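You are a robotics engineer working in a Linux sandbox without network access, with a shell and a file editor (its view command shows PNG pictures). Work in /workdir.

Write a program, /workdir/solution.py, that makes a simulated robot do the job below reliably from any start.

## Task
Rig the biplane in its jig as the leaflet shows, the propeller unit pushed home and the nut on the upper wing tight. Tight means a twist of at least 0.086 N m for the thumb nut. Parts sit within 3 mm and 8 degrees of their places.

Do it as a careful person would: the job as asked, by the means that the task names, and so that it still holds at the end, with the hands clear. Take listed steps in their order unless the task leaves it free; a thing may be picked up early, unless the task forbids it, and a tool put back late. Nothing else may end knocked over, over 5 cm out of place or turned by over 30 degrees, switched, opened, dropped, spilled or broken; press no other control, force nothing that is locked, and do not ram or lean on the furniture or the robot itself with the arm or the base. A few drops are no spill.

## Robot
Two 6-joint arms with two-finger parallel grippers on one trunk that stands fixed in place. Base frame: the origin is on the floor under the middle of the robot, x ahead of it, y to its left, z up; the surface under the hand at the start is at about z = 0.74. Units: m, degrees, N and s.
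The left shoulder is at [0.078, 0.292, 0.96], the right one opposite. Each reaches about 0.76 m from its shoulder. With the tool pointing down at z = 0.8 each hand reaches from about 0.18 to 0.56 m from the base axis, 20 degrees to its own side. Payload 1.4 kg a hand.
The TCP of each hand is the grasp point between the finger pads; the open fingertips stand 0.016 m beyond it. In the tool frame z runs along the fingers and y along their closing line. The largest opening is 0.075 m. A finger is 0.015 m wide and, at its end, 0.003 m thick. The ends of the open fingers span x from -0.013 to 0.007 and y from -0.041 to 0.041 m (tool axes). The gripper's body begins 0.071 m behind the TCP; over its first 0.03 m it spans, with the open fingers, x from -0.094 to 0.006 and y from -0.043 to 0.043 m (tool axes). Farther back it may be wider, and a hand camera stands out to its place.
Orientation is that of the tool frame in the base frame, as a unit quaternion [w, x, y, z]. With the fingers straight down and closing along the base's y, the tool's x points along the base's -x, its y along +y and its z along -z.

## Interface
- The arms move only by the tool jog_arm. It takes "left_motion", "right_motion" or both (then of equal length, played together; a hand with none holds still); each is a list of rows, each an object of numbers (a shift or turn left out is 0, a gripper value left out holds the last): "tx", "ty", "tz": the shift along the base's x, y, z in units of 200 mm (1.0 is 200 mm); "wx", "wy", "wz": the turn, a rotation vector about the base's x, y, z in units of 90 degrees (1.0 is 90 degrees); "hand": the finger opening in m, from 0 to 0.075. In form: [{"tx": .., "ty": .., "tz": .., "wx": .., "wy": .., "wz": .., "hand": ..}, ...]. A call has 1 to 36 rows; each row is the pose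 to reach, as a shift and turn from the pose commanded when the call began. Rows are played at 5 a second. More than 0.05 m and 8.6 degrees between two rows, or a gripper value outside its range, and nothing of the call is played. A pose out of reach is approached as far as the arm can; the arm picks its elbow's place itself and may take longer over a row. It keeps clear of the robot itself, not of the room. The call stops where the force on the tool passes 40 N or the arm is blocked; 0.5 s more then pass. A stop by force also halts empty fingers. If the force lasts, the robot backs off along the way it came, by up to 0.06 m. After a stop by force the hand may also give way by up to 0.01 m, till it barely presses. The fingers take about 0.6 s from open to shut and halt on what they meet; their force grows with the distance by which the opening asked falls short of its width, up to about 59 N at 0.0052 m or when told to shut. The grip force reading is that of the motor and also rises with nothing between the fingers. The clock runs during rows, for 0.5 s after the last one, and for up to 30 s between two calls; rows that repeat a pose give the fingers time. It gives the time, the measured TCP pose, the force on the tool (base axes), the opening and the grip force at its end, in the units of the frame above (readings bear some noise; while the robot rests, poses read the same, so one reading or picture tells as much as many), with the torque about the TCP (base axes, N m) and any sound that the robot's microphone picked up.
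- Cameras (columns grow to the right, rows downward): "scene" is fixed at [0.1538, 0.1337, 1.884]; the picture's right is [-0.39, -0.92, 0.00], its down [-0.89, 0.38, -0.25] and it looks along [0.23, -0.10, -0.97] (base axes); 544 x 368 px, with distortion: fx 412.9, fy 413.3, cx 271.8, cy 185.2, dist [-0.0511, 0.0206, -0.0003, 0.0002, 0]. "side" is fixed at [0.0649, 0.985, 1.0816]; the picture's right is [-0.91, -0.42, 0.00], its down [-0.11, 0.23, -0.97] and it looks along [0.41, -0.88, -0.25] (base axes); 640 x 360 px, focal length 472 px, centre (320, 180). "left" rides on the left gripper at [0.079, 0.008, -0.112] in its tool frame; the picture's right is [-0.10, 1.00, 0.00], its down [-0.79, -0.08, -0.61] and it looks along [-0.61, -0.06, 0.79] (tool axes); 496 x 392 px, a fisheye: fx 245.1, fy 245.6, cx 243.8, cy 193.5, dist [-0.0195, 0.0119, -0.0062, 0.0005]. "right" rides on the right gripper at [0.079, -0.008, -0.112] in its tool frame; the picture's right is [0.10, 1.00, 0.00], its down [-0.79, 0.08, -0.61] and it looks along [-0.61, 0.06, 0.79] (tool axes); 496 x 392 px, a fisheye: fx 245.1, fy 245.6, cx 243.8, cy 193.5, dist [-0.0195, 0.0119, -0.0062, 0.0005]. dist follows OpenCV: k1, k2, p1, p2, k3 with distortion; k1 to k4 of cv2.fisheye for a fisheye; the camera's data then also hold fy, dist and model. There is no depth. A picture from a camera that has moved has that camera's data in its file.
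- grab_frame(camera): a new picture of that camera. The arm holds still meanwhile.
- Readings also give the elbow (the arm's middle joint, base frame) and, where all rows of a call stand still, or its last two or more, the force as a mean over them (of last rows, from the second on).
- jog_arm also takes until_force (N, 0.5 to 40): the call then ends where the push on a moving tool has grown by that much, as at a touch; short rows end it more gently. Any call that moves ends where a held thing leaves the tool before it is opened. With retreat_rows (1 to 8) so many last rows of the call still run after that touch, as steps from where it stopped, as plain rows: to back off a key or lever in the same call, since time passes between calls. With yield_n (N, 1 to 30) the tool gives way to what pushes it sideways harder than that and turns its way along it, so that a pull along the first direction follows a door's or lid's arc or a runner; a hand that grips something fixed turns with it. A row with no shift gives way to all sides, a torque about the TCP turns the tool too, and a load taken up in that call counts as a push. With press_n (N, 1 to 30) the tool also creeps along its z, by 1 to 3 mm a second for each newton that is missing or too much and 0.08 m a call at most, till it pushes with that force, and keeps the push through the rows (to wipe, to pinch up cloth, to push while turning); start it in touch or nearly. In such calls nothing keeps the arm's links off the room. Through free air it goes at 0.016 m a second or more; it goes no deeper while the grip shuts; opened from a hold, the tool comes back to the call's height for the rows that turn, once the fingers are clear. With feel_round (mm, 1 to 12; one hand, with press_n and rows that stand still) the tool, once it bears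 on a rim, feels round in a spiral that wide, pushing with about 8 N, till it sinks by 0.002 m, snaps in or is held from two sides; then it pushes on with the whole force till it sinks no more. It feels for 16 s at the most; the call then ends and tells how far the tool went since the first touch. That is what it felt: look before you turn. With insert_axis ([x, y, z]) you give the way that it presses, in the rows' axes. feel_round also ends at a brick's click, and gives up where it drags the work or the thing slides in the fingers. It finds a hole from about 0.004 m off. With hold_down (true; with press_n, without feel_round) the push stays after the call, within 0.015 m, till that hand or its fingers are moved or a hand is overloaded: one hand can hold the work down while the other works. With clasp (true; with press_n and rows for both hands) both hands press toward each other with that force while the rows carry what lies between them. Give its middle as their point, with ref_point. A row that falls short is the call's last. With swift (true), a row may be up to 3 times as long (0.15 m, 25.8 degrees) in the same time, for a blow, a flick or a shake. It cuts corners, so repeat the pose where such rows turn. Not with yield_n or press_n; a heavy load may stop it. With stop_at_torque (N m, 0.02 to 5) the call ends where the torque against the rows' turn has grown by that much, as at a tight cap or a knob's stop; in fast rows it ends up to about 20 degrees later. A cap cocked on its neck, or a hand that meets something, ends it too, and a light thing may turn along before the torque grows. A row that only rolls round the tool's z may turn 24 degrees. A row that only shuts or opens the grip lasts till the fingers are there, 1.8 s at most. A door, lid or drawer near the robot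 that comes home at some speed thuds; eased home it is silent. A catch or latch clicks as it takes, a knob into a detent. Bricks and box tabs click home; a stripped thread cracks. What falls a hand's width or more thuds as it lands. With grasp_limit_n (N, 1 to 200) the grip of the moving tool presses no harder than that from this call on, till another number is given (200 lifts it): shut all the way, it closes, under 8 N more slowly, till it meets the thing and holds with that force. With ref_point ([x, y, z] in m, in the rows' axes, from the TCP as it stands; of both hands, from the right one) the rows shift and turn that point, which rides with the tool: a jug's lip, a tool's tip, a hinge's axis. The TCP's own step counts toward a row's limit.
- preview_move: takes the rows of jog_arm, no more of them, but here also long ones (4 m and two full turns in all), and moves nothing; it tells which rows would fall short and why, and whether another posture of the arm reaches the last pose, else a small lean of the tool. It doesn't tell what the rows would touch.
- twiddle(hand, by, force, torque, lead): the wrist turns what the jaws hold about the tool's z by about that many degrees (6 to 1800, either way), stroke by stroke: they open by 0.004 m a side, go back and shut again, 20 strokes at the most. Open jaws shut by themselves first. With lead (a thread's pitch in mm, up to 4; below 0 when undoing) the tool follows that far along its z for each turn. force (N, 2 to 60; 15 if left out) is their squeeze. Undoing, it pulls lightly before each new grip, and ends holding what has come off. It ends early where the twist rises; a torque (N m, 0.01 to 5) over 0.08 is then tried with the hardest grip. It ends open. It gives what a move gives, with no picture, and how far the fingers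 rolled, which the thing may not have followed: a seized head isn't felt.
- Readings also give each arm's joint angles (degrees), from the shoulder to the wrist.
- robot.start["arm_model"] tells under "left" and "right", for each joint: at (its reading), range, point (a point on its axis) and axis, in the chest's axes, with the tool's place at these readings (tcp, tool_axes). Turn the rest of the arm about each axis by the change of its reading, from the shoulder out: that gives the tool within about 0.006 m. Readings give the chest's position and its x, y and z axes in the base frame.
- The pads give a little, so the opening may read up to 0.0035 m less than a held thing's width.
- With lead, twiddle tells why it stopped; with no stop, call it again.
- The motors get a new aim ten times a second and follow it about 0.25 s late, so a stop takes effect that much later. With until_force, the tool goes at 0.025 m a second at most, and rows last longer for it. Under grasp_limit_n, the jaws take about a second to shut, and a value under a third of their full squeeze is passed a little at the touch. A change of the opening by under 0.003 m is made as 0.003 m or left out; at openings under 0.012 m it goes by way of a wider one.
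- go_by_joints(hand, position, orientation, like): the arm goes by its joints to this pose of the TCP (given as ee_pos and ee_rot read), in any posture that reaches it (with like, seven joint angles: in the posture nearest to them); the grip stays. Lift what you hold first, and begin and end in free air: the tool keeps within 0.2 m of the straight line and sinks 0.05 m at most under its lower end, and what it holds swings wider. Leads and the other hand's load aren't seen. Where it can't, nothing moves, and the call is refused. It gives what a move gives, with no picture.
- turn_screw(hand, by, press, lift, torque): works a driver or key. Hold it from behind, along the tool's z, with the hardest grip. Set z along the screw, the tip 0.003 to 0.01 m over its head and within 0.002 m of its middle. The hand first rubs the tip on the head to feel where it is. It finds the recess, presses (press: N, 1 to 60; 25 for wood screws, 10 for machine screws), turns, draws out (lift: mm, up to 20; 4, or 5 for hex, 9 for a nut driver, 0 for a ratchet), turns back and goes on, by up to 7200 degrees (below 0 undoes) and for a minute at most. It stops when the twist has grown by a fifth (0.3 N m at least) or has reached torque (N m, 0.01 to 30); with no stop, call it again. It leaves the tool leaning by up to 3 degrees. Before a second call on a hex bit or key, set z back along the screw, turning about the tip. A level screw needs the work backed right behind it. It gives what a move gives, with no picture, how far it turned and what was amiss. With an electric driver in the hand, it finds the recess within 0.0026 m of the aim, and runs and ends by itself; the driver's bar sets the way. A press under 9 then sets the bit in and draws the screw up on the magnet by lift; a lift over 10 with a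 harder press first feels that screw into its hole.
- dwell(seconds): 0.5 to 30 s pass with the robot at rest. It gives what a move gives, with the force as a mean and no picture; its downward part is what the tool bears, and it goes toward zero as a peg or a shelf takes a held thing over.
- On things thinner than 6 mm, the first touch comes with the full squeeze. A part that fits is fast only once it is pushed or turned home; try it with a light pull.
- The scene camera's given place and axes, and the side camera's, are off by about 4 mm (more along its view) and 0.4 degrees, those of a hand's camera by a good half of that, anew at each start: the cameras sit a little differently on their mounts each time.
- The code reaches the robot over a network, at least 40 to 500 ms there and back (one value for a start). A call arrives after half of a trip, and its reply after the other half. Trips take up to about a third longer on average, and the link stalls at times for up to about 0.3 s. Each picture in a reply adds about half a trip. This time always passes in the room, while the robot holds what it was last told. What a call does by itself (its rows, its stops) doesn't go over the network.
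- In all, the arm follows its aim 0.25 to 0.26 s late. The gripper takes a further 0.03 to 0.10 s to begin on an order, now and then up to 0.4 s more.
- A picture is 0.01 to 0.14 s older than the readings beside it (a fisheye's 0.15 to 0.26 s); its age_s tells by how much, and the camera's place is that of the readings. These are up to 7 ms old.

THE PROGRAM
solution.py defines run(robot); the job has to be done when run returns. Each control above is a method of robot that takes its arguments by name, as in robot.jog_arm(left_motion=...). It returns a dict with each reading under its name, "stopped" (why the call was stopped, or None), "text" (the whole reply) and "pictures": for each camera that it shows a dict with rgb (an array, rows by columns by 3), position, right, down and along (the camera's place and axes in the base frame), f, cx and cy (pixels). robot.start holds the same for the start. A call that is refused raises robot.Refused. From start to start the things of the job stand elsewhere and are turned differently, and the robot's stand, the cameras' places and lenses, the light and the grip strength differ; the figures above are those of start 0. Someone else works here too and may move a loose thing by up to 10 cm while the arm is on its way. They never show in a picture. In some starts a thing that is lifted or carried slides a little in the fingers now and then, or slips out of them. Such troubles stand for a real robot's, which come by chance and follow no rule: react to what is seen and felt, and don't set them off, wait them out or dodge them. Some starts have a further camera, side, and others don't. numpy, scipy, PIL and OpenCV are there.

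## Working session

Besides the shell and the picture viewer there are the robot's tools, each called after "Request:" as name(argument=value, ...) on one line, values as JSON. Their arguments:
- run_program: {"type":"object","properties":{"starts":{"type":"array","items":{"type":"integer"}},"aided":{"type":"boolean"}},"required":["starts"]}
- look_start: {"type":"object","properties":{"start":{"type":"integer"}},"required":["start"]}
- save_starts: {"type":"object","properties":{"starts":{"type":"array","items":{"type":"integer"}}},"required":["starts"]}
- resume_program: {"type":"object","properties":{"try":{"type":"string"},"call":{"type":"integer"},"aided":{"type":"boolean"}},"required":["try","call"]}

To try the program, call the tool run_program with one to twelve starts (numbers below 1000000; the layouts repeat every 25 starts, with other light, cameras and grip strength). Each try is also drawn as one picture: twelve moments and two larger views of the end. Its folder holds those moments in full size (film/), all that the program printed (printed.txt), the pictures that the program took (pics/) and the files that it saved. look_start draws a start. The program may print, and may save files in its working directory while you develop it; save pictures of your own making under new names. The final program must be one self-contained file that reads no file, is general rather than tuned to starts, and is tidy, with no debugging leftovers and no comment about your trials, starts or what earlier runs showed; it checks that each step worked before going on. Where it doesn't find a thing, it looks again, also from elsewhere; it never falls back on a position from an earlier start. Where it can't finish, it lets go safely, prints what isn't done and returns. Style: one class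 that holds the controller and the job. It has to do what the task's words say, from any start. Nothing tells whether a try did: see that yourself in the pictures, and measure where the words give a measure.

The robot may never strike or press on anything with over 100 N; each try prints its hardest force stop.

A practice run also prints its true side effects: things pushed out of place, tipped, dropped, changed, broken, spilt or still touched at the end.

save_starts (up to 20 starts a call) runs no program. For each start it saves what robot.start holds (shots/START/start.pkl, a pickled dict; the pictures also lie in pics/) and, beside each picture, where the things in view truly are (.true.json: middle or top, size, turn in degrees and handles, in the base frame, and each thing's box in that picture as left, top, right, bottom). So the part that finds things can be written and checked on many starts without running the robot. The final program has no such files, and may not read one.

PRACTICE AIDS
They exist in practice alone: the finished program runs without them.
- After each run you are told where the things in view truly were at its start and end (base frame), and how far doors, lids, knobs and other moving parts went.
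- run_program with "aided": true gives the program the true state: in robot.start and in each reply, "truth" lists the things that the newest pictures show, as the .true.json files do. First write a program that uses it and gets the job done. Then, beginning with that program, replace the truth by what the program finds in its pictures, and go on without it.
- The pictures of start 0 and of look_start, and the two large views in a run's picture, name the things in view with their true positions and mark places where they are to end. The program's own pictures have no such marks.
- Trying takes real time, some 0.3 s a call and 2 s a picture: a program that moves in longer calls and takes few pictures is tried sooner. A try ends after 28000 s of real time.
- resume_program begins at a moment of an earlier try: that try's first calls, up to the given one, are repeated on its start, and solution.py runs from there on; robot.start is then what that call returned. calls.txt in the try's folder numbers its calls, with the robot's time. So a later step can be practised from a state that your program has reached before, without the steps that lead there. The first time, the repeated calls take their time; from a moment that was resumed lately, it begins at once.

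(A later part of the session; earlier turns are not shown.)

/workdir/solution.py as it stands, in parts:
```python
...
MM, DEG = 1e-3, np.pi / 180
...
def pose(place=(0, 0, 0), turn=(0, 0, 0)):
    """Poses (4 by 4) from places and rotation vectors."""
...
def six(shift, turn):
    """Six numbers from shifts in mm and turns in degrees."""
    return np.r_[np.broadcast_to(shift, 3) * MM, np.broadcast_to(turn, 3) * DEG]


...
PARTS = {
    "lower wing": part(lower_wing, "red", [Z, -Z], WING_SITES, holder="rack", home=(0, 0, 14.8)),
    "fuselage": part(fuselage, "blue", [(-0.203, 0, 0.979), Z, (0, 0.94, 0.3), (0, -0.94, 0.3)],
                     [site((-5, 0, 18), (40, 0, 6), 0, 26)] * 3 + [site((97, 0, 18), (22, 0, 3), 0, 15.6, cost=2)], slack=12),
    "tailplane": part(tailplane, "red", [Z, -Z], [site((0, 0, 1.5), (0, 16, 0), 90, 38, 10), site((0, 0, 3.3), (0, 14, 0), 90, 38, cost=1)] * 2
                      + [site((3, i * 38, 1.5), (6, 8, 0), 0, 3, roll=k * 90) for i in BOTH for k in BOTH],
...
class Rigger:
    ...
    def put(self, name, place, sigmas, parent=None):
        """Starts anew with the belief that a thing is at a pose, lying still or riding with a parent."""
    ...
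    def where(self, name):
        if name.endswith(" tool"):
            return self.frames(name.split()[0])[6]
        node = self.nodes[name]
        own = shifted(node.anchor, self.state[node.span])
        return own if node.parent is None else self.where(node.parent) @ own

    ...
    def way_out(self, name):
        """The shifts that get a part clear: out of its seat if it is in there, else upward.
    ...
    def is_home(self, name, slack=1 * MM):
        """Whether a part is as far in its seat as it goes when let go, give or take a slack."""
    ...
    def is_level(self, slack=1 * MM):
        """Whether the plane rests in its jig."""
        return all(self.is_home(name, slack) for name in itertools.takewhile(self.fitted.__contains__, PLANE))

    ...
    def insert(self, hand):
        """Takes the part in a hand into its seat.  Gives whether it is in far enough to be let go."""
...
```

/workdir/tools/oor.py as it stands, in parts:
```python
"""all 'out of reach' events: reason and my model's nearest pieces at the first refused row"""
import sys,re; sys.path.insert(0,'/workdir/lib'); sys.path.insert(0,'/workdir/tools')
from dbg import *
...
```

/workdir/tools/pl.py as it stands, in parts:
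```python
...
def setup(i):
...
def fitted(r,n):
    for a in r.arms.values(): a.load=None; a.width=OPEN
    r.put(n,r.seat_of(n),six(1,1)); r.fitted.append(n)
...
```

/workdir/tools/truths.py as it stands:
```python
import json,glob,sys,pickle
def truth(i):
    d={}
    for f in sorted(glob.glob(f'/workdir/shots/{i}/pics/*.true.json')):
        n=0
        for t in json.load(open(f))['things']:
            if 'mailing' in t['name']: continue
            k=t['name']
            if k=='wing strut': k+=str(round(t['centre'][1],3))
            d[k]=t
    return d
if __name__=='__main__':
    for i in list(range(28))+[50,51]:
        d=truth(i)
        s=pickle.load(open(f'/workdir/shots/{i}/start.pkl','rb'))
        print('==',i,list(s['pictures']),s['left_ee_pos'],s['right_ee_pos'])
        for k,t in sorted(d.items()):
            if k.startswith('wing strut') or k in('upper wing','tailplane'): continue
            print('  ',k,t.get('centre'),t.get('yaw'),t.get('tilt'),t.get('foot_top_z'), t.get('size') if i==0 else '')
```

```bash
cd /workdir && export OMP_NUM_THREADS=1 OPENBLAS_NUM_THREADS=1; cat > /tmp/p2.py <<'EOF'
import sys; sys.path.insert(0,'/workdir/tools')
from pl import *
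r=setup(3)
for n in PARTS:
    print(n,np.round(np.array(r.way_out(n))/MM,1).tolist(),end=' ')
    fitted(r,n); r.fitted.remove(n); print(np.round(np.array(r.way_out(n))/MM,1).tolist(),end=' ')
    r.put(n,pose(.006*X+.003*Z)@r.where(n),six(1,1)); print(np.round(np.array(r.way_out(n))/MM,1).tolist()); fitted(r,n)
print(r.is_level(), [r.is_home(n) for n in PARTS])
EOF
python3 /tmp/p2.py; python3 - <<'EOF'
import ast,builtins,sys
src=open('/workdir/solution.py').read(); t=ast.parse(src)
# crude undefined-name and unknown-method check
import symtable
top=symtable.symtable(src,'s','exec'); g={s.get_name() for s in top.get_symbols() if s.is_assigned() or s.is_imported() or s.is_namespace()}|set(dir(builtins))
def walk(tb):
    for s in tb.get_symbols():
        if s.is_global() and s.is_referenced() and s.get_name() not in g: print('UNDEF',tb.get_name(),s.get_name())
    for c in tb.get_children(): walk(c)
walk(top)
meth={n.name for c in ast.walk(t) if isinstance(c,ast.ClassDef) for n in c.body if isinstance(n,ast.FunctionDef)}
st={n.attr for n in ast.walk(t) if isinstance(n,ast.Attribute) and isinstance(n.value,ast.Name) and n.value.id=='self' and isinstance(n.ctx,ast.Store)}
ld={n.attr for n in ast.walk(t) if isinstance(n,ast.Attribute) and isinstance(n.value,ast.Name) and n.value.id=='self' and isinstance(n.ctx,ast.Load)}
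print('unknown',ld-meth-st,'unused',meth-ld)
EOF
ls resume.txt; grep -c "class Trial" solution.py
```

```text
lower wing [[0.0, 0.0, 25.0]] [[0.0, 0.0, 19.8]] [[0.0, 0.0, 25.0]]
fuselage [[0.0, 0.0, 25.0]] [[0.0, 0.0, 17.0]] [[-6.0, 0.0, 1.5], [0.0, 0.0, 14.0]]
tailplane [[0.0, 0.0, 25.0]] [[0.0, 0.0, 16.2]] [[0.0, 0.0, 25.0]]
fin [[0.0, 0.0, 25.0]] [[0.0, 0.0, 24.3]] [[0.0, 0.0, 25.0]]
propeller [[0.0, 0.0, 25.0]] [[-26.0, 0.0, 0.0]] [[-32.0, 0.0, 0.0]]
pylon [[0.0, 0.0, 25.0]] [[0.0, 0.0, 47.0]] [[0.0, 0.0, 25.0]]
left strut [[0.0, 0.0, 25.0]] [[0.0, 0.0, 23.0]] [[0.0, 0.0, 25.0]]
right strut [[0.0, 0.0, 25.0]] [[0.0, 0.0, 23.0]] [[0.0, 0.0, 25.0]]
upper wing [[0.0, 0.0, 25.0]] [[0.0, 0.0, 25.0]] [[0.0, 0.0, 25.0]]
nut [[0.0, 0.0, 25.0]] [[0.0, 0.0, 16.2]] [[0.0, 0.0, 25.0]]
True [np.True_, np.True_, np.True_, np.True_, np.True_, np.True_, np.True_, np.True_, np.True_, np.True_]
unknown set() unused {'__init__', 'work', '__getattr__'}
0
ls: cannot access 'resume.txt': No such file or directory
```

Request:
run_program(starts=[400,403,424,405,418,421,416,404,402,411,413,422], aided=true)

```text
start 400: the program ran to its end; ended at 2342 s after 1022 calls; force stops 0; side effects: none; picture: runs/046_start400/film.png
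truly, at the start (base frame, m): lower wing middle [0.395, 0.42, 0.76], turned -90.0 degrees; upper wing middle [0.477, 0.42, 0.757], turned -90.0 degrees; tailplane middle [0.557, 0.42, 0.756], turned -90.0 degrees; fuselage middle [0.513, 0.014, 0.779], turned 15.0 degrees; wing strut middle [0.537, -0.214, 0.775], turned -90.0 degrees; wing strut middle [0.537, -0.25, 0.775], turned -90.0 degrees; wing pylon middle [0.347, 0.034, 0.751], turned -166.0 degrees; tail fin middle [0.542, -0.286, 0.77], turned -90.0 degrees; propeller unit middle [0.411, -0.25, 0.771], turned -90.0 degrees; thumb nut middle [0.596, -0.044, 0.746], turned 96.0 degrees; mailing box lid flap middle [0.3, -0.431, 0.741], turned to 0.0 degrees (shut 90.0, open 0.0); mailing box lid middle [0.3, -0.523, 0.741], turned to 0.0 degrees (shut 90.0, open 0.0); mailing box left lid wing middle [0.191, -0.52, 0.741], turned to 0.0 degrees (shut 90.0, open 0.0); mailing box right lid wing middle [0.409, -0.52, 0.741], turned to 0.0 degrees (shut 90.0, open 0.0); mailing box back wall middle [0.3, -0.62, 0.741], turned to -0.0 degrees (shut 90.0, open 0.0); mailing box left back ear middle [0.181, -0.62, 0.741], turned to 0.0 degrees (shut 90.0, open 0.0)
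truly, at the end (base frame, m): lower wing middle [0.465, 0.116, 0.79], turned -90.0 degrees; upper wing middle [0.462, 0.116, 0.841], turned -90.0 degrees; tailplane middle [0.581, 0.115, 0.814], turned -91.0 degrees; fuselage middle [0.504, 0.115, 0.802], turned -91.0 degrees; wing strut middle [0.463, 0.211, 0.815], turned -90.0 degrees; wing strut middle [0.463, 0.02, 0.815], turned -90.0 degrees; wing pylon middle [0.462, 0.116, 0.828], turned -91.0 degrees; tail fin middle [0.586, 0.115, 0.829], turned -91.0 degrees; propeller unit middle [0.397, 0.117, 0.8], turned -91.0 degrees; thumb nut middle [0.453, 0.116, 0.849], turned 43.0 degrees; mailing box lid flap middle [0.3, -0.431, 0.741], turned to 0.0 degrees (shut 90.0, open 0.0); mailing box left lid wing middle [0.191, -0.52, 0.741], turned to 0.0 degrees (shut 90.0, open 0.0); mailing box lid middle [0.3, -0.523, 0.741], turned to 0.0 degrees (shut 90.0, open 0.0); mailing box left back ear middle [0.181, -0.62, 0.741], turned to 0.0 degrees (shut 90.0, open 0.0); mailing box right lid wing middle [0.409, -0.52, 0.741], turned to 0.0 degrees (shut 90.0, open 0.0); mailing box back wall middle [0.3, -0.62, 0.741], turned to -0.0 degrees (shut 90.0, open 0.0)
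truly, parts that move: mailing box lid flap turns from 90 (shut) to 0 (open) degrees: 0 at the start, 0 to 0 on the way, 0 at the end; mailing box lid turns from 90 (shut) to 0 (open) degrees: 0 at the start, 0 to 0 on the way, 0 at the end; mailing box left lid wing turns from 90 (shut) to 0 (open) degrees: 0 at the start, 0 to 0 on the way, 0 at the end; mailing box right lid wing turns from 90 (shut) to 0 (open) degrees: 0 at the start, 0 to 0 on the way, 0 at the end; mailing box back wall turns from 90 (shut) to 0 (open) degrees: -0 at the start, -0 to -0 on the way, -0 at the end; mailing box left back ear turns from 90 (shut) to 0 (open) degrees: 0 at the start, 0 to 0 on the way, 0 at the end; mailing box right back ear turns from 90 (shut) to 0 (open) degrees: 0 at the start, 0 to 0 on the way, 0 at the end; pendant lamp rocker turns from -7 (shut) to 7 (open) degrees: 7 at the start, 7 to 7 on the way, 7 at the end

start 403: the program ran to its end; ended at 2052 s after 973 calls; force stops 0; side effects: none; picture: runs/046_start403/film.png
truly, at the start (base frame, m): lower wing middle [0.395, 0.42, 0.76], turned -90.0 degrees; upper wing middle [0.477, 0.42, 0.757], turned -90.0 degrees; tailplane middle [0.557, 0.42, 0.756], turned -90.0 degrees; fuselage middle [0.47, 0.098, 0.78], turned -115.0 degrees; wing strut middle [0.537, -0.214, 0.775], turned -90.0 degrees; wing strut middle [0.537, -0.25, 0.775], turned -90.0 degrees; wing pylon middle [0.328, 0.091, 0.751], turned 172.0 degrees; tail fin middle [0.542, -0.286, 0.77], turned -90.0 degrees; propeller unit middle [0.411, -0.25, 0.771], turned -90.0 degrees; thumb nut middle [0.356, -0.015, 0.746], turned -54.0 degrees; mailing box lid flap middle [0.3, -0.431, 0.741], turned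 to 0.0 degrees (shut 90.0, open 0.0); mailing box lid middle [0.3, -0.523, 0.741], turned to 0.0 degrees (shut 90.0, open 0.0); mailing box left lid wing middle [0.191, -0.52, 0.741], turned to 0.0 degrees (shut 90.0, open 0.0); mailing box right lid wing middle [0.409, -0.52, 0.741], turned to 0.0 degrees (shut 90.0, open 0.0); mailing box back wall middle [0.3, -0.62, 0.741], turned to -0.0 degrees (shut 90.0, open 0.0); mailing box left back ear middle [0.181, -0.62, 0.741], turned to 0.0 degrees (shut 90.0, open 0.0)
truly, at the end (base frame, m): lower wing middle [0.465, 0.116, 0.79], turned -90.0 degrees; upper wing middle [0.462, 0.115, 0.841], turned -90.0 degrees; tailplane middle [0.581, 0.116, 0.814], turned -90.0 degrees; fuselage middle [0.504, 0.116, 0.802], turned -90.0 degrees; wing strut middle [0.463, 0.211, 0.815], turned -90.0 degrees; wing strut middle [0.464, 0.019, 0.815], turned -90.0 degrees; wing pylon middle [0.462, 0.115, 0.828], turned -90.0 degrees; tail fin middle [0.586, 0.116, 0.829], turned -90.0 degrees; propeller unit middle [0.397, 0.116, 0.8], turned -90.0 degrees; thumb nut middle [0.453, 0.116, 0.849], turned -172.0 degrees; mailing box lid flap middle [0.3, -0.431, 0.741], turned to 0.0 degrees (shut 90.0, open 0.0); mailing box left lid wing middle [0.191, -0.52, 0.741], turned to 0.0 degrees (shut 90.0, open 0.0); mailing box lid middle [0.3, -0.523, 0.741], turned to 0.0 degrees (shut 90.0, open 0.0); mailing box left back ear middle [0.181, -0.62, 0.741], turned to 0.0 degrees (shut 90.0, open 0.0); mailing box right lid wing middle [0.409, -0.52, 0.741], turned to 0.0 degrees (shut 90.0, open 0.0); mailing box back wall middle [0.3, -0.62, 0.741], turned to -0.0 degrees (shut 90.0, open 0.0)
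truly, parts that move: mailing box lid flap turns from 90 (shut) to 0 (open) degrees: 0 at the start, 0 to 0 on the way, 0 at the end; mailing box lid turns from 90 (shut) to 0 (open) degrees: 0 at the start, 0 to 0 on the way, 0 at the end; mailing box left lid wing turns from 90 (shut) to 0 (open) degrees: 0 at the start, 0 to 0 on the way, 0 at the end; mailing box right lid wing turns from 90 (shut) to 0 (open) degrees: 0 at the start, 0 to 0 on the way, 0 at the end; mailing box back wall turns from 90 (shut) to 0 (open) degrees: -0 at the start, -0 to -0 on the way, -0 at the end; mailing box left back ear turns from 90 (shut) to 0 (open) degrees: 0 at the start, 0 to 0 on the way, 0 at the end; mailing box right back ear turns from 90 (shut) to 0 (open) degrees: 0 at the start, 0 to 0 on the way, 0 at the end; pendant lamp rocker turns from -7 (shut) to 7 (open) degrees: 7 at the start, 7 to 7 on the way, 7 at the end

start 424: the program ran to its end; ended at 2435 s after 1177 calls; force stops 0; side effects: none; picture: runs/046_start424/film.png
truly, at the start (base frame, m): lower wing middle [0.395, 0.42, 0.76], turned -90.0 degrees; upper wing middle [0.477, 0.42, 0.757], turned -90.0 degrees; tailplane middle [0.557, 0.42, 0.756], turned -90.0 degrees; fuselage middle [0.396, 0.064, 0.773], turned -153.0 degrees; wing strut middle [0.537, -0.214, 0.775], turned -90.0 degrees; wing strut middle [0.537, -0.25, 0.775], turned -90.0 degrees; wing pylon middle [0.48, -0.11, 0.756], turned 105.0 degrees; tail fin middle [0.542, -0.286, 0.77], turned -90.0 degrees; propeller unit middle [0.473, -0.253, 0.756], turned -71.0 degrees; thumb nut middle [0.649, -0.16, 0.746], turned -149.0 degrees; mailing box lid flap middle [0.3, -0.431, 0.741], turned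 to 0.0 degrees (shut 90.0, open 0.0); mailing box lid middle [0.3, -0.523, 0.741], turned to 0.0 degrees (shut 90.0, open 0.0); mailing box left lid wing middle [0.191, -0.521, 0.741], turned to 0.0 degrees (shut 90.0, open 0.0); mailing box right lid wing middle [0.409, -0.521, 0.741], turned to 0.0 degrees (shut 90.0, open 0.0); mailing box back wall middle [0.3, -0.62, 0.741], turned to -0.0 degrees (shut 90.0, open 0.0); mailing box left back ear middle [0.181, -0.621, 0.741], turned to 0.0 degrees (shut 90.0, open 0.0)
truly, at the end (base frame, m): lower wing middle [0.465, 0.115, 0.79], turned -90.0 degrees; upper wing middle [0.462, 0.115, 0.841], turned -90.0 degrees; tailplane middle [0.581, 0.114, 0.814], turned -91.0 degrees; fuselage middle [0.504, 0.115, 0.802], turned -91.0 degrees; wing strut middle [0.463, 0.211, 0.815], turned -90.0 degrees; wing strut middle [0.464, 0.02, 0.815], turned -90.0 degrees; wing pylon middle [0.461, 0.116, 0.828], turned -91.0 degrees; tail fin middle [0.586, 0.114, 0.829], turned -91.0 degrees; propeller unit middle [0.397, 0.117, 0.8], turned -93.0 degrees; thumb nut middle [0.453, 0.116, 0.849], turned 162.0 degrees; mailing box lid flap middle [0.3, -0.431, 0.741], turned to 0.0 degrees (shut 90.0, open 0.0); mailing box left lid wing middle [0.191, -0.521, 0.741], turned to 0.0 degrees (shut 90.0, open 0.0); mailing box lid middle [0.3, -0.523, 0.741], turned to 0.0 degrees (shut 90.0, open 0.0); mailing box left back ear middle [0.181, -0.621, 0.741], turned to 0.0 degrees (shut 90.0, open 0.0); mailing box right lid wing middle [0.409, -0.521, 0.741], turned to 0.0 degrees (shut 90.0, open 0.0); mailing box back wall middle [0.3, -0.62, 0.741], turned to -0.0 degrees (shut 90.0, open 0.0)
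truly, parts that move: mailing box lid flap turns from 90 (shut) to 0 (open) degrees: 0 at the start, 0 to 0 on the way, 0 at the end; mailing box lid turns from 90 (shut) to 0 (open) degrees: 0 at the start, 0 to 0 on the way, 0 at the end; mailing box left lid wing turns from 90 (shut) to 0 (open) degrees: 0 at the start, 0 to 0 on the way, 0 at the end; mailing box right lid wing turns from 90 (shut) to 0 (open) degrees: 0 at the start, 0 to 0 on the way, 0 at the end; mailing box back wall turns from 90 (shut) to 0 (open) degrees: -0 at the start, -0 to -0 on the way, -0 at the end; mailing box left back ear turns from 90 (shut) to 0 (open) degrees: 0 at the start, 0 to 0 on the way, 0 at the end; mailing box right back ear turns from 90 (shut) to 0 (open) degrees: 0 at the start, 0 to 0 on the way, 0 at the end; pendant lamp rocker turns from -7 (shut) to 7 (open) degrees: 7 at the start, 7 to 7 on the way, 7 at the end

start 405: the program ran to its end; ended at 1687 s after 860 calls; force stops 0; side effects: none; picture: runs/046_start405/film.png
truly, at the start (base frame, m): lower wing middle [0.345, 0.42, 0.76], turned -90.0 degrees; upper wing middle [0.427, 0.42, 0.757], turned -90.0 degrees; tailplane middle [0.507, 0.42, 0.756], turned -90.0 degrees; fuselage middle [0.41, 0.132, 0.778], turned 115.0 degrees; wing strut middle [0.487, -0.214, 0.775], turned -90.0 degrees; wing strut middle [0.487, -0.25, 0.775], turned -90.0 degrees; wing pylon middle [0.564, -0.321, 0.751], turned -32.0 degrees; tail fin middle [0.492, -0.286, 0.77], turned -90.0 degrees; propeller unit middle [0.361, -0.25, 0.771], turned -90.0 degrees; thumb nut middle [0.6, -0.268, 0.746], turned 135.0 degrees; mailing box lid flap middle [0.25, -0.431, 0.741], turned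 to 0.0 degrees (shut 90.0, open 0.0); mailing box lid middle [0.25, -0.523, 0.741], turned to 0.0 degrees (shut 90.0, open 0.0); mailing box right lid wing middle [0.359, -0.521, 0.741], turned to 0.0 degrees (shut 90.0, open 0.0); mailing box left lid wing middle [0.141, -0.521, 0.741], turned to 0.0 degrees (shut 90.0, open 0.0); mailing box back wall middle [0.25, -0.62, 0.741], turned to -0.0 degrees (shut 90.0, open 0.0); mailing box right back ear middle [0.369, -0.621, 0.741], turned to 0.0 degrees (shut 90.0, open 0.0)
truly, at the end (base frame, m): lower wing middle [0.415, 0.115, 0.79], turned -90.0 degrees; upper wing middle [0.412, 0.116, 0.841], turned -90.0 degrees; tailplane middle [0.532, 0.115, 0.814], turned -90.0 degrees; fuselage middle [0.454, 0.115, 0.802], turned -90.0 degrees; wing strut middle [0.414, 0.211, 0.815], turned -90.0 degrees; wing strut middle [0.414, 0.019, 0.815], turned -90.0 degrees; wing pylon middle [0.412, 0.115, 0.828], turned 90.0 degrees; tail fin middle [0.536, 0.115, 0.829], turned -90.0 degrees; propeller unit middle [0.347, 0.116, 0.8], turned -90.0 degrees; thumb nut middle [0.403, 0.116, 0.849], turned 175.0 degrees; mailing box lid flap middle [0.25, -0.431, 0.741], turned to 0.0 degrees (shut 90.0, open 0.0); mailing box left lid wing middle [0.141, -0.521, 0.741], turned to 0.0 degrees (shut 90.0, open 0.0); mailing box lid middle [0.25, -0.523, 0.741], turned to 0.0 degrees (shut 90.0, open 0.0); mailing box right lid wing middle [0.359, -0.521, 0.741], turned to 0.0 degrees (shut 90.0, open 0.0); mailing box left back ear middle [0.131, -0.621, 0.741], turned to 0.0 degrees (shut 90.0, open 0.0); mailing box back wall middle [0.25, -0.62, 0.741], turned to -0.0 degrees (shut 90.0, open 0.0)
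truly, parts that move: mailing box lid flap turns from 90 (shut) to 0 (open) degrees: 0 at the start, 0 to 0 on the way, 0 at the end; mailing box lid turns from 90 (shut) to 0 (open) degrees: 0 at the start, 0 to 0 on the way, 0 at the end; mailing box right lid wing turns from 90 (shut) to 0 (open) degrees: 0 at the start, 0 to 0 on the way, 0 at the end; mailing box left lid wing turns from 90 (shut) to 0 (open) degrees: 0 at the start, 0 to 0 on the way, 0 at the end; mailing box back wall turns from 90 (shut) to 0 (open) degrees: -0 at the start, -0 to -0 on the way, -0 at the end; mailing box right back ear turns from 90 (shut) to 0 (open) degrees: 0 at the start, 0 to 0 on the way, 0 at the end; mailing box left back ear turns from 90 (shut) to 0 (open) degrees: 0 at the start, 0 to 0 on the way, 0 at the end; pendant lamp rocker turns from -7 (shut) to 7 (open) degrees: 7 at the start, 7 to 7 on the way, 7 at the end

start 418: the program ran to its end; ended at 1700 s after 852 calls; force stops 0; side effects: none; picture: runs/046_start418/film.png
truly, at the start (base frame, m): lower wing middle [0.345, 0.42, 0.76], turned -90.0 degrees; upper wing middle [0.427, 0.42, 0.757], turned -90.0 degrees; tailplane middle [0.507, 0.42, 0.756], turned -90.0 degrees; fuselage middle [0.408, 0.111, 0.78], turned -63.0 degrees; wing strut middle [0.487, -0.214, 0.775], turned -90.0 degrees; wing strut middle [0.487, -0.25, 0.775], turned -90.0 degrees; wing pylon middle [0.662, -0.315, 0.751], turned -169.0 degrees; tail fin middle [0.492, -0.286, 0.77], turned -90.0 degrees; propeller unit middle [0.361, -0.25, 0.771], turned -90.0 degrees; thumb nut middle [0.606, -0.061, 0.746], turned -63.0 degrees; mailing box lid flap middle [0.25, -0.431, 0.741], turned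 to 0.0 degrees (shut 90.0, open 0.0); mailing box lid middle [0.25, -0.523, 0.741], turned to 0.0 degrees (shut 90.0, open 0.0); mailing box right lid wing middle [0.359, -0.52, 0.741], turned to 0.0 degrees (shut 90.0, open 0.0); mailing box left lid wing middle [0.141, -0.52, 0.741], turned to 0.0 degrees (shut 90.0, open 0.0); mailing box back wall middle [0.25, -0.62, 0.741], turned to -0.0 degrees (shut 90.0, open 0.0); mailing box right back ear middle [0.369, -0.62, 0.741], turned to 0.0 degrees (shut 90.0, open 0.0)
truly, at the end (base frame, m): lower wing middle [0.415, 0.115, 0.79], turned -90.0 degrees; upper wing middle [0.412, 0.115, 0.841], turned -90.0 degrees; tailplane middle [0.531, 0.115, 0.814], turned -91.0 degrees; fuselage middle [0.454, 0.115, 0.802], turned -90.0 degrees; wing strut middle [0.414, 0.211, 0.815], turned -90.0 degrees; wing strut middle [0.413, 0.019, 0.815], turned -90.0 degrees; wing pylon middle [0.412, 0.116, 0.828], turned -91.0 degrees; tail fin middle [0.536, 0.114, 0.829], turned -91.0 degrees; propeller unit middle [0.347, 0.116, 0.8], turned -90.0 degrees; thumb nut middle [0.403, 0.116, 0.849], turned -171.0 degrees; mailing box lid flap middle [0.25, -0.431, 0.741], turned to 0.0 degrees (shut 90.0, open 0.0); mailing box left lid wing middle [0.141, -0.52, 0.741], turned to 0.0 degrees (shut 90.0, open 0.0); mailing box lid middle [0.25, -0.523, 0.741], turned to 0.0 degrees (shut 90.0, open 0.0); mailing box right lid wing middle [0.359, -0.52, 0.741], turned to 0.0 degrees (shut 90.0, open 0.0); mailing box left back ear middle [0.131, -0.621, 0.741], turned to 0.0 degrees (shut 90.0, open 0.0); mailing box back wall middle [0.25, -0.62, 0.741], turned to -0.0 degrees (shut 90.0, open 0.0)
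truly, parts that move: mailing box lid flap turns from 90 (shut) to 0 (open) degrees: 0 at the start, 0 to 0 on the way, 0 at the end; mailing box lid turns from 90 (shut) to 0 (open) degrees: 0 at the start, 0 to 0 on the way, 0 at the end; mailing box right lid wing turns from 90 (shut) to 0 (open) degrees: 0 at the start, 0 to 0 on the way, 0 at the end; mailing box left lid wing turns from 90 (shut) to 0 (open) degrees: 0 at the start, 0 to 0 on the way, 0 at the end; mailing box back wall turns from 90 (shut) to 0 (open) degrees: -0 at the start, -0 to -0 on the way, -0 at the end; mailing box right back ear turns from 90 (shut) to 0 (open) degrees: 0 at the start, 0 to 0 on the way, 0 at the end; mailing box left back ear turns from 90 (shut) to 0 (open) degrees: 0 at the start, 0 to 0 on the way, 0 at the end; pendant lamp rocker turns from -7 (shut) to 7 (open) degrees: 7 at the start, 7 to 7 on the way, 7 at the end

start 421: the program ran to its end; ended at 4669 s after 2189 calls; force stops 0; side effects: none; picture: runs/046_start421/film.png
truly, at the start (base frame, m): lower wing middle [0.395, 0.22, 0.76], turned -90.0 degrees; upper wing middle [0.477, 0.22, 0.757], turned -90.0 degrees; tailplane middle [0.557, 0.22, 0.756], turned -90.0 degrees; fuselage middle [0.533, -0.162, 0.789], turned 53.0 degrees; wing strut middle [0.537, -0.414, 0.775], turned -90.0 degrees; wing strut middle [0.537, -0.45, 0.775], turned -90.0 degrees; wing pylon middle [0.362, -0.19, 0.751], turned -179.0 degrees; tail fin middle [0.542, -0.486, 0.77], turned -90.0 degrees; propeller unit middle [0.411, -0.45, 0.771], turned -90.0 degrees; thumb nut middle [0.623, -0.315, 0.746], turned 43.0 degrees; mailing box lid flap middle [0.3, -0.631, 0.741], turned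 to 0.0 degrees (shut 90.0, open 0.0); mailing box left lid wing middle [0.191, -0.721, 0.741], turned to 0.0 degrees (shut 90.0, open 0.0); mailing box lid middle [0.3, -0.723, 0.741], turned to 0.0 degrees (shut 90.0, open 0.0); mailing box right lid wing middle [0.409, -0.721, 0.741], turned to 0.0 degrees (shut 90.0, open 0.0); mailing box left back ear middle [0.181, -0.821, 0.741], turned to 0.0 degrees (shut 90.0, open 0.0); mailing box back wall middle [0.3, -0.82, 0.741], turned to -0.0 degrees (shut 90.0, open 0.0)
truly, at the end (base frame, m): lower wing middle [0.465, -0.085, 0.79], turned -90.0 degrees; upper wing middle [0.462, -0.085, 0.841], turned -90.0 degrees; tailplane middle [0.582, -0.085, 0.814], turned -90.0 degrees; fuselage middle [0.504, -0.085, 0.802], turned -90.0 degrees; wing strut middle [0.464, 0.011, 0.815], turned -90.0 degrees; wing strut middle [0.464, -0.181, 0.815], turned -90.0 degrees; wing pylon middle [0.462, -0.085, 0.828], turned 90.0 degrees; tail fin middle [0.586, -0.085, 0.829], turned -90.0 degrees; propeller unit middle [0.397, -0.085, 0.8], turned -90.0 degrees; thumb nut middle [0.453, -0.085, 0.849], turned -32.0 degrees; mailing box lid flap middle [0.3, -0.631, 0.741], turned to 0.0 degrees (shut 90.0, open 0.0); mailing box left lid wing middle [0.191, -0.721, 0.741], turned to 0.0 degrees (shut 90.0, open 0.0)
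truly, parts that move: mailing box lid flap turns from 90 (shut) to 0 (open) degrees: 0 at the start, 0 to 0 on the way, 0 at the end; mailing box left lid wing turns from 90 (shut) to 0 (open) degrees: 0 at the start, 0 to 0 on the way, 0 at the end; mailing box lid turns from 90 (shut) to 0 (open) degrees: 0 at the start, 0 to 0 on the way, 0 at the end; mailing box right lid wing turns from 90 (shut) to 0 (open) degrees: 0 at the start, 0 to 0 on the way, 0 at the end; mailing box left back ear turns from 90 (shut) to 0 (open) degrees: 0 at the start, 0 to 0 on the way, 0 at the end; mailing box back wall turns from 90 (shut) to 0 (open) degrees: -0 at the start, -0 to -0 on the way, -0 at the end; pendant lamp rocker turns from -7 (shut) to 7 (open) degrees: 7 at the start, 7 to 7 on the way, 7 at the end; ceiling lamp rocker turns from -7 (shut) to 7 (open) degrees: 7 at the start, 7 to 7 on the way, 7 at the end

start 416: the program ran to its end; ended at 1732 s after 920 calls; force stops 0; side effects: none; picture: runs/046_start416/film.png
truly, at the start (base frame, m): lower wing middle [0.445, 0.27, 0.76], turned -90.0 degrees; upper wing middle [0.527, 0.27, 0.757], turned -90.0 degrees; tailplane middle [0.607, 0.27, 0.756], turned -90.0 degrees; fuselage middle [0.543, -0.25, 0.797], turned -90.0 degrees; wing strut middle [0.587, -0.364, 0.775], turned -90.0 degrees; wing strut middle [0.587, -0.4, 0.775], turned -90.0 degrees; wing pylon middle [0.41, -0.142, 0.751], turned -38.0 degrees; tail fin middle [0.592, -0.436, 0.77], turned -90.0 degrees; propeller unit middle [0.461, -0.4, 0.771], turned -90.0 degrees; thumb nut middle [0.4, -0.434, 0.746], turned -160.0 degrees; mailing box lid flap middle [0.35, -0.581, 0.741], turned to 0.0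 degrees (shut 90.0, open 0.0); mailing box left lid wing middle [0.241, -0.671, 0.741], turned to 0.0 degrees (shut 90.0, open 0.0); mailing box lid middle [0.35, -0.673, 0.741], turned to 0.0 degrees (shut 90.0, open 0.0); mailing box right lid wing middle [0.459, -0.671, 0.741], turned to 0.0 degrees (shut 90.0, open 0.0); mailing box left back ear middle [0.231, -0.771, 0.741], turned to 0.0 degrees (shut 90.0, open 0.0); mailing box back wall middle [0.35, -0.77, 0.741], turned to -0.0 degrees (shut 90.0, open 0.0)
truly, at the end (base frame, m): lower wing middle [0.515, -0.035, 0.79], turned -90.0 degrees; upper wing middle [0.512, -0.035, 0.841], turned -90.0 degrees; tailplane middle [0.631, -0.035, 0.814], turned -90.0 degrees; fuselage middle [0.554, -0.035, 0.802], turned -90.0 degrees; wing strut middle [0.514, 0.061, 0.815], turned -90.0 degrees; wing strut middle [0.513, -0.131, 0.815], turned -90.0 degrees; wing pylon middle [0.511, -0.035, 0.828], turned 89.0 degrees; tail fin middle [0.636, -0.035, 0.829], turned -90.0 degrees; propeller unit middle [0.447, -0.035, 0.8], turned -89.0 degrees; thumb nut middle [0.503, -0.035, 0.849], turned 154.0 degrees; mailing box lid flap middle [0.35, -0.581, 0.741], turned to 0.0 degrees (shut 90.0, open 0.0); mailing box left lid wing middle [0.241, -0.671, 0.741], turned to 0.0 degrees (shut 90.0, open 0.0); mailing box lid middle [0.35, -0.673, 0.741], turned to 0.0 degrees (shut 90.0, open 0.0)
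truly, parts that move: mailing box lid flap turns from 90 (shut) to 0 (open) degrees: 0 at the start, 0 to 0 on the way, 0 at the end; mailing box left lid wing turns from 90 (shut) to 0 (open) degrees: 0 at the start, 0 to 0 on the way, 0 at the end; mailing box lid turns from 90 (shut) to 0 (open) degrees: 0 at the start, 0 to 0 on the way, 0 at the end; mailing box right lid wing turns from 90 (shut) to 0 (open) degrees: 0 at the start, 0 to 0 on the way, 0 at the end; mailing box left back ear turns from 90 (shut) to 0 (open) degrees: 0 at the start, 0 to 0 on the way, 0 at the end; mailing box back wall turns from 90 (shut) to 0 (open) degrees: -0 at the start, -0 to -0 on the way, -0 at the end; mailing box right back ear turns from 90 (shut) to 0 (open) degrees: 0 at the start, 0 to 0 on the way, 0 at the end; ceiling lamp rocker turns from -7 (shut) to 7 (open) degrees: 7 at the start, 7 to 7 on the way, 7 at the end

start 404: the program ran to its end; ended at 2083 s after 1259 calls; force stops 0; side effects: none; picture: runs/046_start404/film.png
truly, at the start (base frame, m): lower wing middle [0.345, 0.22, 0.76], turned -90.0 degrees; upper wing middle [0.427, 0.22, 0.757], turned -90.0 degrees; tailplane middle [0.507, 0.22, 0.756], turned -90.0 degrees; fuselage middle [0.474, -0.135, 0.778], turned 55.0 degrees; wing strut middle [0.487, -0.414, 0.775], turned -90.0 degrees; wing strut middle [0.487, -0.45, 0.775], turned -90.0 degrees; wing pylon middle [0.551, -0.391, 0.746], turned 66.0 degrees; tail fin middle [0.492, -0.486, 0.77], turned -90.0 degrees; propeller unit middle [0.361, -0.45, 0.771], turned -90.0 degrees; thumb nut middle [0.329, -0.184, 0.746], turned 41.0 degrees; mailing box lid flap middle [0.25, -0.631, 0.741], turned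 to 0.0 degrees (shut 90.0, open 0.0); mailing box left lid wing middle [0.141, -0.721, 0.741], turned to 0.0 degrees (shut 90.0, open 0.0); mailing box lid middle [0.25, -0.723, 0.741], turned to 0.0 degrees (shut 90.0, open 0.0); mailing box right lid wing middle [0.359, -0.721, 0.741], turned to 0.0 degrees (shut 90.0, open 0.0); mailing box back wall middle [0.25, -0.82, 0.741], turned to -0.0 degrees (shut 90.0, open 0.0); mailing box left back ear middle [0.131, -0.821, 0.741], turned to 0.0 degrees (shut 90.0, open 0.0)
truly, at the end (base frame, m): lower wing middle [0.415, -0.085, 0.79], turned -90.0 degrees; upper wing middle [0.411, -0.084, 0.841], turned -90.0 degrees; tailplane middle [0.53, -0.085, 0.814], turned -90.0 degrees; fuselage middle [0.453, -0.085, 0.802], turned -90.0 degrees; wing strut middle [0.413, 0.011, 0.815], turned -90.0 degrees; wing strut middle [0.412, -0.181, 0.815], turned -90.0 degrees; wing pylon middle [0.411, -0.084, 0.828], turned -90.0 degrees; tail fin middle [0.535, -0.085, 0.829], turned -90.0 degrees; propeller unit middle [0.346, -0.084, 0.8], turned -91.0 degrees; thumb nut middle [0.402, -0.084, 0.849], turned -117.0 degrees; mailing box lid flap middle [0.25, -0.631, 0.741], turned to 0.0 degrees (shut 90.0, open 0.0); mailing box left lid wing middle [0.141, -0.721, 0.741], turned to 0.0 degrees (shut 90.0, open 0.0); mailing box lid middle [0.25, -0.723, 0.741], turned to 0.0 degrees (shut 90.0, open 0.0)
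truly, parts that move: mailing box lid flap turns from 90 (shut) to 0 (open) degrees: 0 at the start, 0 to 0 on the way, 0 at the end; mailing box left lid wing turns from 90 (shut) to 0 (open) degrees: 0 at the start, 0 to 0 on the way, 0 at the end; mailing box lid turns from 90 (shut) to 0 (open) degrees: 0 at the start, 0 to 0 on the way, 0 at the end; mailing box right lid wing turns from 90 (shut) to 0 (open) degrees: 0 at the start, 0 to 0 on the way, 0 at the end; mailing box back wall turns from 90 (shut) to 0 (open) degrees: -0 at the start, -0 to -0 on the way, -0 at the end; mailing box left back ear turns from 90 (shut) to 0 (open) degrees: 0 at the start, 0 to 0 on the way, 0 at the end; pendant lamp rocker turns from -7 (shut) to 7 (open) degrees: 7 at the start, 7 to 7 on the way, 7 at the end; ceiling lamp rocker turns from -7 (shut) to 7 (open) degrees: 7 at the start, 7 to 7 on the way, 7 at the end

start 402: the program ran to its end; ended at 2366 s after 1117 calls; force stops 0; side effects: none; picture: runs/046_start402/film.png
truly, at the start (base frame, m): lower wing middle [0.395, 0.22, 0.76], turned -90.0 degrees; upper wing middle [0.477, 0.22, 0.757], turned -90.0 degrees; tailplane middle [0.557, 0.22, 0.756], turned -90.0 degrees; fuselage middle [0.403, -0.335, 0.774], turned 88.0 degrees; wing strut middle [0.537, -0.414, 0.775], turned -90.0 degrees; wing strut middle [0.537, -0.45, 0.775], turned -90.0 degrees; wing pylon middle [0.638, -0.366, 0.751], turned -179.0 degrees; tail fin middle [0.542, -0.486, 0.77], turned -90.0 degrees; propeller unit middle [0.457, -0.452, 0.756], turned -92.0 degrees; thumb nut middle [0.365, -0.157, 0.746], turned 141.0 degrees; mailing box lid flap middle [0.3, -0.631, 0.741], turned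 to 0.0 degrees (shut 90.0, open 0.0); mailing box left lid wing middle [0.191, -0.721, 0.741], turned to 0.0 degrees (shut 90.0, open 0.0); mailing box lid middle [0.3, -0.723, 0.741], turned to 0.0 degrees (shut 90.0, open 0.0); mailing box right lid wing middle [0.409, -0.721, 0.741], turned to 0.0 degrees (shut 90.0, open 0.0); mailing box left back ear middle [0.181, -0.821, 0.741], turned to 0.0 degrees (shut 90.0, open 0.0); mailing box back wall middle [0.3, -0.82, 0.741], turned to -0.0 degrees (shut 90.0, open 0.0)
truly, at the end (base frame, m): lower wing middle [0.465, -0.085, 0.79], turned -90.0 degrees; upper wing middle [0.461, -0.084, 0.841], turned -90.0 degrees; tailplane middle [0.58, -0.085, 0.814], turned -90.0 degrees; fuselage middle [0.503, -0.085, 0.802], turned -91.0 degrees; wing strut middle [0.463, 0.011, 0.815], turned -91.0 degrees; wing strut middle [0.463, -0.181, 0.815], turned -90.0 degrees; wing pylon middle [0.461, -0.084, 0.828], turned -93.0 degrees; tail fin middle [0.585, -0.085, 0.829], turned -91.0 degrees; propeller unit middle [0.396, -0.083, 0.8], turned -92.0 degrees; thumb nut middle [0.452, -0.084, 0.849], turned -82.0 degrees; mailing box lid flap middle [0.3, -0.631, 0.741], turned to 0.0 degrees (shut 90.0, open 0.0); mailing box left lid wing middle [0.191, -0.721, 0.741], turned to 0.0 degrees (shut 90.0, open 0.0)
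truly, parts that move: mailing box lid flap turns from 90 (shut) to 0 (open) degrees: 0 at the start, 0 to 0 on the way, 0 at the end; mailing box left lid wing turns from 90 (shut) to 0 (open) degrees: 0 at the start, 0 to 0 on the way, 0 at the end; mailing box lid turns from 90 (shut) to 0 (open) degrees: 0 at the start, 0 to 0 on the way, 0 at the end; mailing box right lid wing turns from 90 (shut) to 0 (open) degrees: 0 at the start, 0 to 0 on the way, 0 at the end; mailing box left back ear turns from 90 (shut) to 0 (open) degrees: 0 at the start, 0 to 0 on the way, 0 at the end; mailing box back wall turns from 90 (shut) to 0 (open) degrees: -0 at the start, -0 to -0 on the way, -0 at the end; pendant lamp rocker turns from -7 (shut) to 7 (open) degrees: 7 at the start, 7 to 7 on the way, 7 at the end; ceiling lamp rocker turns from -7 (shut) to 7 (open) degrees: 7 at the start, 7 to 7 on the way, 7 at the end

start 411: the program ran to its end; ended at 6596 s after 2867 calls; force stops 0; side effects: none; picture: runs/046_start411/film.png
truly, at the start (base frame, m): lower wing middle [0.345, 0.32, 0.76], turned -90.0 degrees; upper wing middle [0.427, 0.32, 0.757], turned -90.0 degrees; tailplane middle [0.507, 0.32, 0.756], turned -90.0 degrees; fuselage middle [0.398, -0.074, 0.778], turned -97.0 degrees; wing strut middle [0.487, -0.314, 0.775], turned -90.0 degrees; wing strut middle [0.487, -0.35, 0.775], turned -90.0 degrees; wing pylon middle [0.669, -0.249, 0.751], turned 47.0 degrees; tail fin middle [0.492, -0.386, 0.77], turned -90.0 degrees; propeller unit middle [0.355, -0.345, 0.771], turned -90.0 degrees; thumb nut middle [0.486, -0.269, 0.749], turned 7.0 degrees; mailing box lid flap middle [0.25, -0.531, 0.741], turned to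 0.0 degrees (shut 90.0, open 0.0); mailing box lid middle [0.25, -0.623, 0.741], turned to 0.0 degrees (shut 90.0, open 0.0); mailing box right lid wing middle [0.359, -0.62, 0.741], turned to 0.0 degrees (shut 90.0, open 0.0); mailing box left lid wing middle [0.141, -0.62, 0.741], turned to 0.0 degrees (shut 90.0, open 0.0); mailing box back wall middle [0.25, -0.72, 0.741], turned to -0.0 degrees (shut 90.0, open 0.0); mailing box right back ear middle [0.369, -0.72, 0.741], turned to 0.0 degrees (shut 90.0, open 0.0)
truly, at the end (base frame, m): lower wing middle [0.415, 0.016, 0.79], turned -90.0 degrees; upper wing middle [0.411, 0.015, 0.841], turned -90.0 degrees; tailplane middle [0.531, 0.015, 0.814], turned -91.0 degrees; fuselage middle [0.454, 0.015, 0.802], turned -90.0 degrees; wing strut middle [0.413, 0.111, 0.815], turned -90.0 degrees; wing strut middle [0.413, -0.081, 0.815], turned -90.0 degrees; wing pylon middle [0.412, 0.015, 0.828], turned 90.0 degrees; tail fin middle [0.536, 0.015, 0.829], turned -90.0 degrees; propeller unit middle [0.345, 0.017, 0.799], turned -94.0 degrees; thumb nut middle [0.403, 0.015, 0.849], turned 76.0 degrees; mailing box lid flap middle [0.25, -0.531, 0.741], turned to 0.0 degrees (shut 90.0, open 0.0); mailing box left lid wing middle [0.141, -0.62, 0.741], turned to 0.0 degrees (shut 90.0, open 0.0); mailing box lid middle [0.25, -0.623, 0.741], turned to 0.0 degrees (shut 90.0, open 0.0); mailing box right lid wing middle [0.359, -0.62, 0.741], turned to 0.0 degrees (shut 90.0, open 0.0)
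truly, parts that move: mailing box lid flap turns from 90 (shut) to 0 (open) degrees: 0 at the start, 0 to 0 on the way, 0 at the end; mailing box lid turns from 90 (shut) to 0 (open) degrees: 0 at the start, 0 to 0 on the way, 0 at the end; mailing box right lid wing turns from 90 (shut) to 0 (open) degrees: 0 at the start, 0 to 0 on the way, 0 at the end; mailing box left lid wing turns from 90 (shut) to 0 (open) degrees: 0 at the start, 0 to 0 on the way, 0 at the end; mailing box back wall turns from 90 (shut) to 0 (open) degrees: -0 at the start, -0 to -0 on the way, -0 at the end; mailing box right back ear turns from 90 (shut) to 0 (open) degrees: 0 at the start, 0 to 0 on the way, 0 at the end; mailing box left back ear turns from 90 (shut) to 0 (open) degrees: 0 at the start, 0 to 0 on the way, 0 at the end; pendant lamp rocker turns from -7 (shut) to 7 (open) degrees: 7 at the start, 7 to 7 on the way, 7 at the end
Not done: nut not tight, the nut isn't tight

start 413: the program ran to its end; ended at 1790 s after 854 calls; force stops 0; side effects: none; picture: runs/046_start413/film.png
truly, at the start (base frame, m): lower wing middle [0.395, 0.32, 0.76], turned -90.0 degrees; upper wing middle [0.477, 0.32, 0.757], turned -90.0 degrees; tailplane middle [0.557, 0.32, 0.756], turned -90.0 degrees; fuselage middle [0.422, -0.041, 0.778], turned 164.0 degrees; wing strut middle [0.537, -0.314, 0.775], turned -90.0 degrees; wing strut middle [0.537, -0.35, 0.775], turned -90.0 degrees; wing pylon middle [0.585, -0.437, 0.751], turned 86.0 degrees; tail fin middle [0.542, -0.386, 0.77], turned -90.0 degrees; propeller unit middle [0.412, -0.351, 0.771], turned -86.0 degrees; thumb nut middle [0.749, -0.238, 0.746], turned -54.0 degrees; mailing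 box lid flap middle [0.3, -0.531, 0.741], turned to 0.0 degrees (shut 90.0, open 0.0); mailing box left lid wing middle [0.191, -0.621, 0.741], turned to 0.0 degrees (shut 90.0, open 0.0); mailing box lid middle [0.3, -0.623, 0.741], turned to 0.0 degrees (shut 90.0, open 0.0); mailing box right lid wing middle [0.409, -0.621, 0.741], turned to 0.0 degrees (shut 90.0, open 0.0); mailing box left back ear middle [0.181, -0.721, 0.741], turned to 0.0 degrees (shut 90.0, open 0.0); mailing box back wall middle [0.3, -0.72, 0.741], turned to -0.0 degrees (shut 90.0, open 0.0)
truly, at the end (base frame, m): lower wing middle [0.465, 0.015, 0.79], turned -90.0 degrees; upper wing middle [0.461, 0.015, 0.841], turned -90.0 degrees; tailplane middle [0.581, 0.014, 0.814], turned -91.0 degrees; fuselage middle [0.504, 0.015, 0.802], turned -91.0 degrees; wing strut middle [0.464, 0.111, 0.815], turned -90.0 degrees; wing strut middle [0.463, -0.081, 0.815], turned -90.0 degrees; wing pylon middle [0.462, 0.015, 0.828], turned -92.0 degrees; tail fin middle [0.586, 0.014, 0.829], turned -91.0 degrees; propeller unit middle [0.397, 0.016, 0.8], turned -91.0 degrees; thumb nut middle [0.453, 0.016, 0.849], turned -147.0 degrees; mailing box lid flap middle [0.3, -0.531, 0.741], turned to 0.0 degrees (shut 90.0, open 0.0); mailing box left lid wing middle [0.191, -0.621, 0.741], turned to 0.0 degrees (shut 90.0, open 0.0); mailing box lid middle [0.3, -0.623, 0.741], turned to 0.0 degrees (shut 90.0, open 0.0); mailing box right lid wing middle [0.409, -0.621, 0.741], turned to 0.0 degrees (shut 90.0, open 0.0); mailing box left back ear middle [0.181, -0.721, 0.741], turned to 0.0 degrees (shut 90.0, open 0.0)
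truly, parts that move: mailing box lid flap turns from 90 (shut) to 0 (open) degrees: 0 at the start, 0 to 0 on the way, 0 at the end; mailing box left lid wing turns from 90 (shut) to 0 (open) degrees: 0 at the start, 0 to 0 on the way, 0 at the end; mailing box lid turns from 90 (shut) to 0 (open) degrees: 0 at the start, 0 to 0 on the way, 0 at the end; mailing box right lid wing turns from 90 (shut) to 0 (open) degrees: 0 at the start, 0 to 0 on the way, 0 at the end; mailing box left back ear turns from 90 (shut) to 0 (open) degrees: 0 at the start, 0 to 0 on the way, 0 at the end; mailing box back wall turns from 90 (shut) to 0 (open) degrees: -0 at the start, -0 to -0 on the way, -0 at the end; mailing box right back ear turns from 90 (shut) to 0 (open) degrees: 0 at the start, 0 to 0 on the way, 0 at the end; ceiling lamp rocker turns from -7 (shut) to 7 (open) degrees: 7 at the start, 7 to 7 on the way, 7 at the end

start 422: the program ran to its end; ended at 3993 s after 1838 calls; force stops 0; side effects: none; picture: runs/046_start422/film.png
truly, at the start (base frame, m): lower wing middle [0.395, 0.27, 0.76], turned -90.0 degrees; upper wing middle [0.477, 0.27, 0.757], turned -90.0 degrees; tailplane middle [0.557, 0.27, 0.756], turned -90.0 degrees; fuselage middle [0.597, -0.167, 0.775], turned -180.0 degrees; wing strut middle [0.537, -0.364, 0.775], turned -90.0 degrees; wing strut middle [0.537, -0.4, 0.775], turned -90.0 degrees; wing pylon middle [0.345, -0.263, 0.751], turned -144.0 degrees; tail fin middle [0.542, -0.436, 0.77], turned -90.0 degrees; propeller unit middle [0.411, -0.4, 0.771], turned -90.0 degrees; thumb nut middle [0.749, -0.376, 0.746], turned -15.0 degrees; mailing box lid flap middle [0.3, -0.581, 0.741], turned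 to 0.0 degrees (shut 90.0, open 0.0); mailing box left lid wing middle [0.191, -0.671, 0.741], turned to 0.0 degrees (shut 90.0, open 0.0); mailing box lid middle [0.3, -0.673, 0.741], turned to 0.0 degrees (shut 90.0, open 0.0); mailing box right lid wing middle [0.409, -0.671, 0.741], turned to 0.0 degrees (shut 90.0, open 0.0); mailing box left back ear middle [0.181, -0.771, 0.741], turned to 0.0 degrees (shut 90.0, open 0.0); mailing box back wall middle [0.3, -0.77, 0.741], turned to -0.0 degrees (shut 90.0, open 0.0)
truly, at the end (base frame, m): lower wing middle [0.465, -0.035, 0.79], turned -90.0 degrees; upper wing middle [0.46, -0.035, 0.841], turned -90.0 degrees; tailplane middle [0.58, -0.035, 0.814], turned -91.0 degrees; fuselage middle [0.503, -0.035, 0.802], turned -90.0 degrees; wing strut middle [0.463, 0.061, 0.815], turned -90.0 degrees; wing strut middle [0.462, -0.131, 0.815], turned -90.0 degrees; wing pylon middle [0.461, -0.034, 0.828], turned -91.0 degrees; tail fin middle [0.585, -0.035, 0.829], turned -90.0 degrees; propeller unit middle [0.396, -0.034, 0.8], turned -90.0 degrees; thumb nut middle [0.452, -0.034, 0.849], turned 13.0 degrees; mailing box lid flap middle [0.3, -0.581, 0.741], turned to 0.0 degrees (shut 90.0, open 0.0); mailing box left lid wing middle [0.191, -0.671, 0.741], turned to 0.0 degrees (shut 90.0, open 0.0); mailing box lid middle [0.3, -0.673, 0.741], turned to 0.0 degrees (shut 90.0, open 0.0)
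truly, parts that move: mailing box lid flap turns from 90 (shut) to 0 (open) degrees: 0 at the start, 0 to 0 on the way, 0 at the end; mailing box left lid wing turns from 90 (shut) to 0 (open) degrees: 0 at the start, 0 to 0 on the way, 0 at the end; mailing box lid turns from 90 (shut) to 0 (open) degrees: 0 at the start, 0 to 0 on the way, 0 at the end; mailing box right lid wing turns from 90 (shut) to 0 (open) degrees: 0 at the start, 0 to 0 on the way, 0 at the end; mailing box left back ear turns from 90 (shut) to 0 (open) degrees: 0 at the start, 0 to 0 on the way, 0 at the end; mailing box back wall turns from 90 (shut) to 0 (open) degrees: -0 at the start, -0 to -0 on the way, -0 at the end; mailing box right back ear turns from 90 (shut) to 0 (open) degrees: 0 at the start, 0 to 0 on the way, 0 at the end; pendant lamp rocker turns from -7 (shut) to 7 (open) degrees: 7 at the start, 7 to 7 on the way, 7 at the end
```

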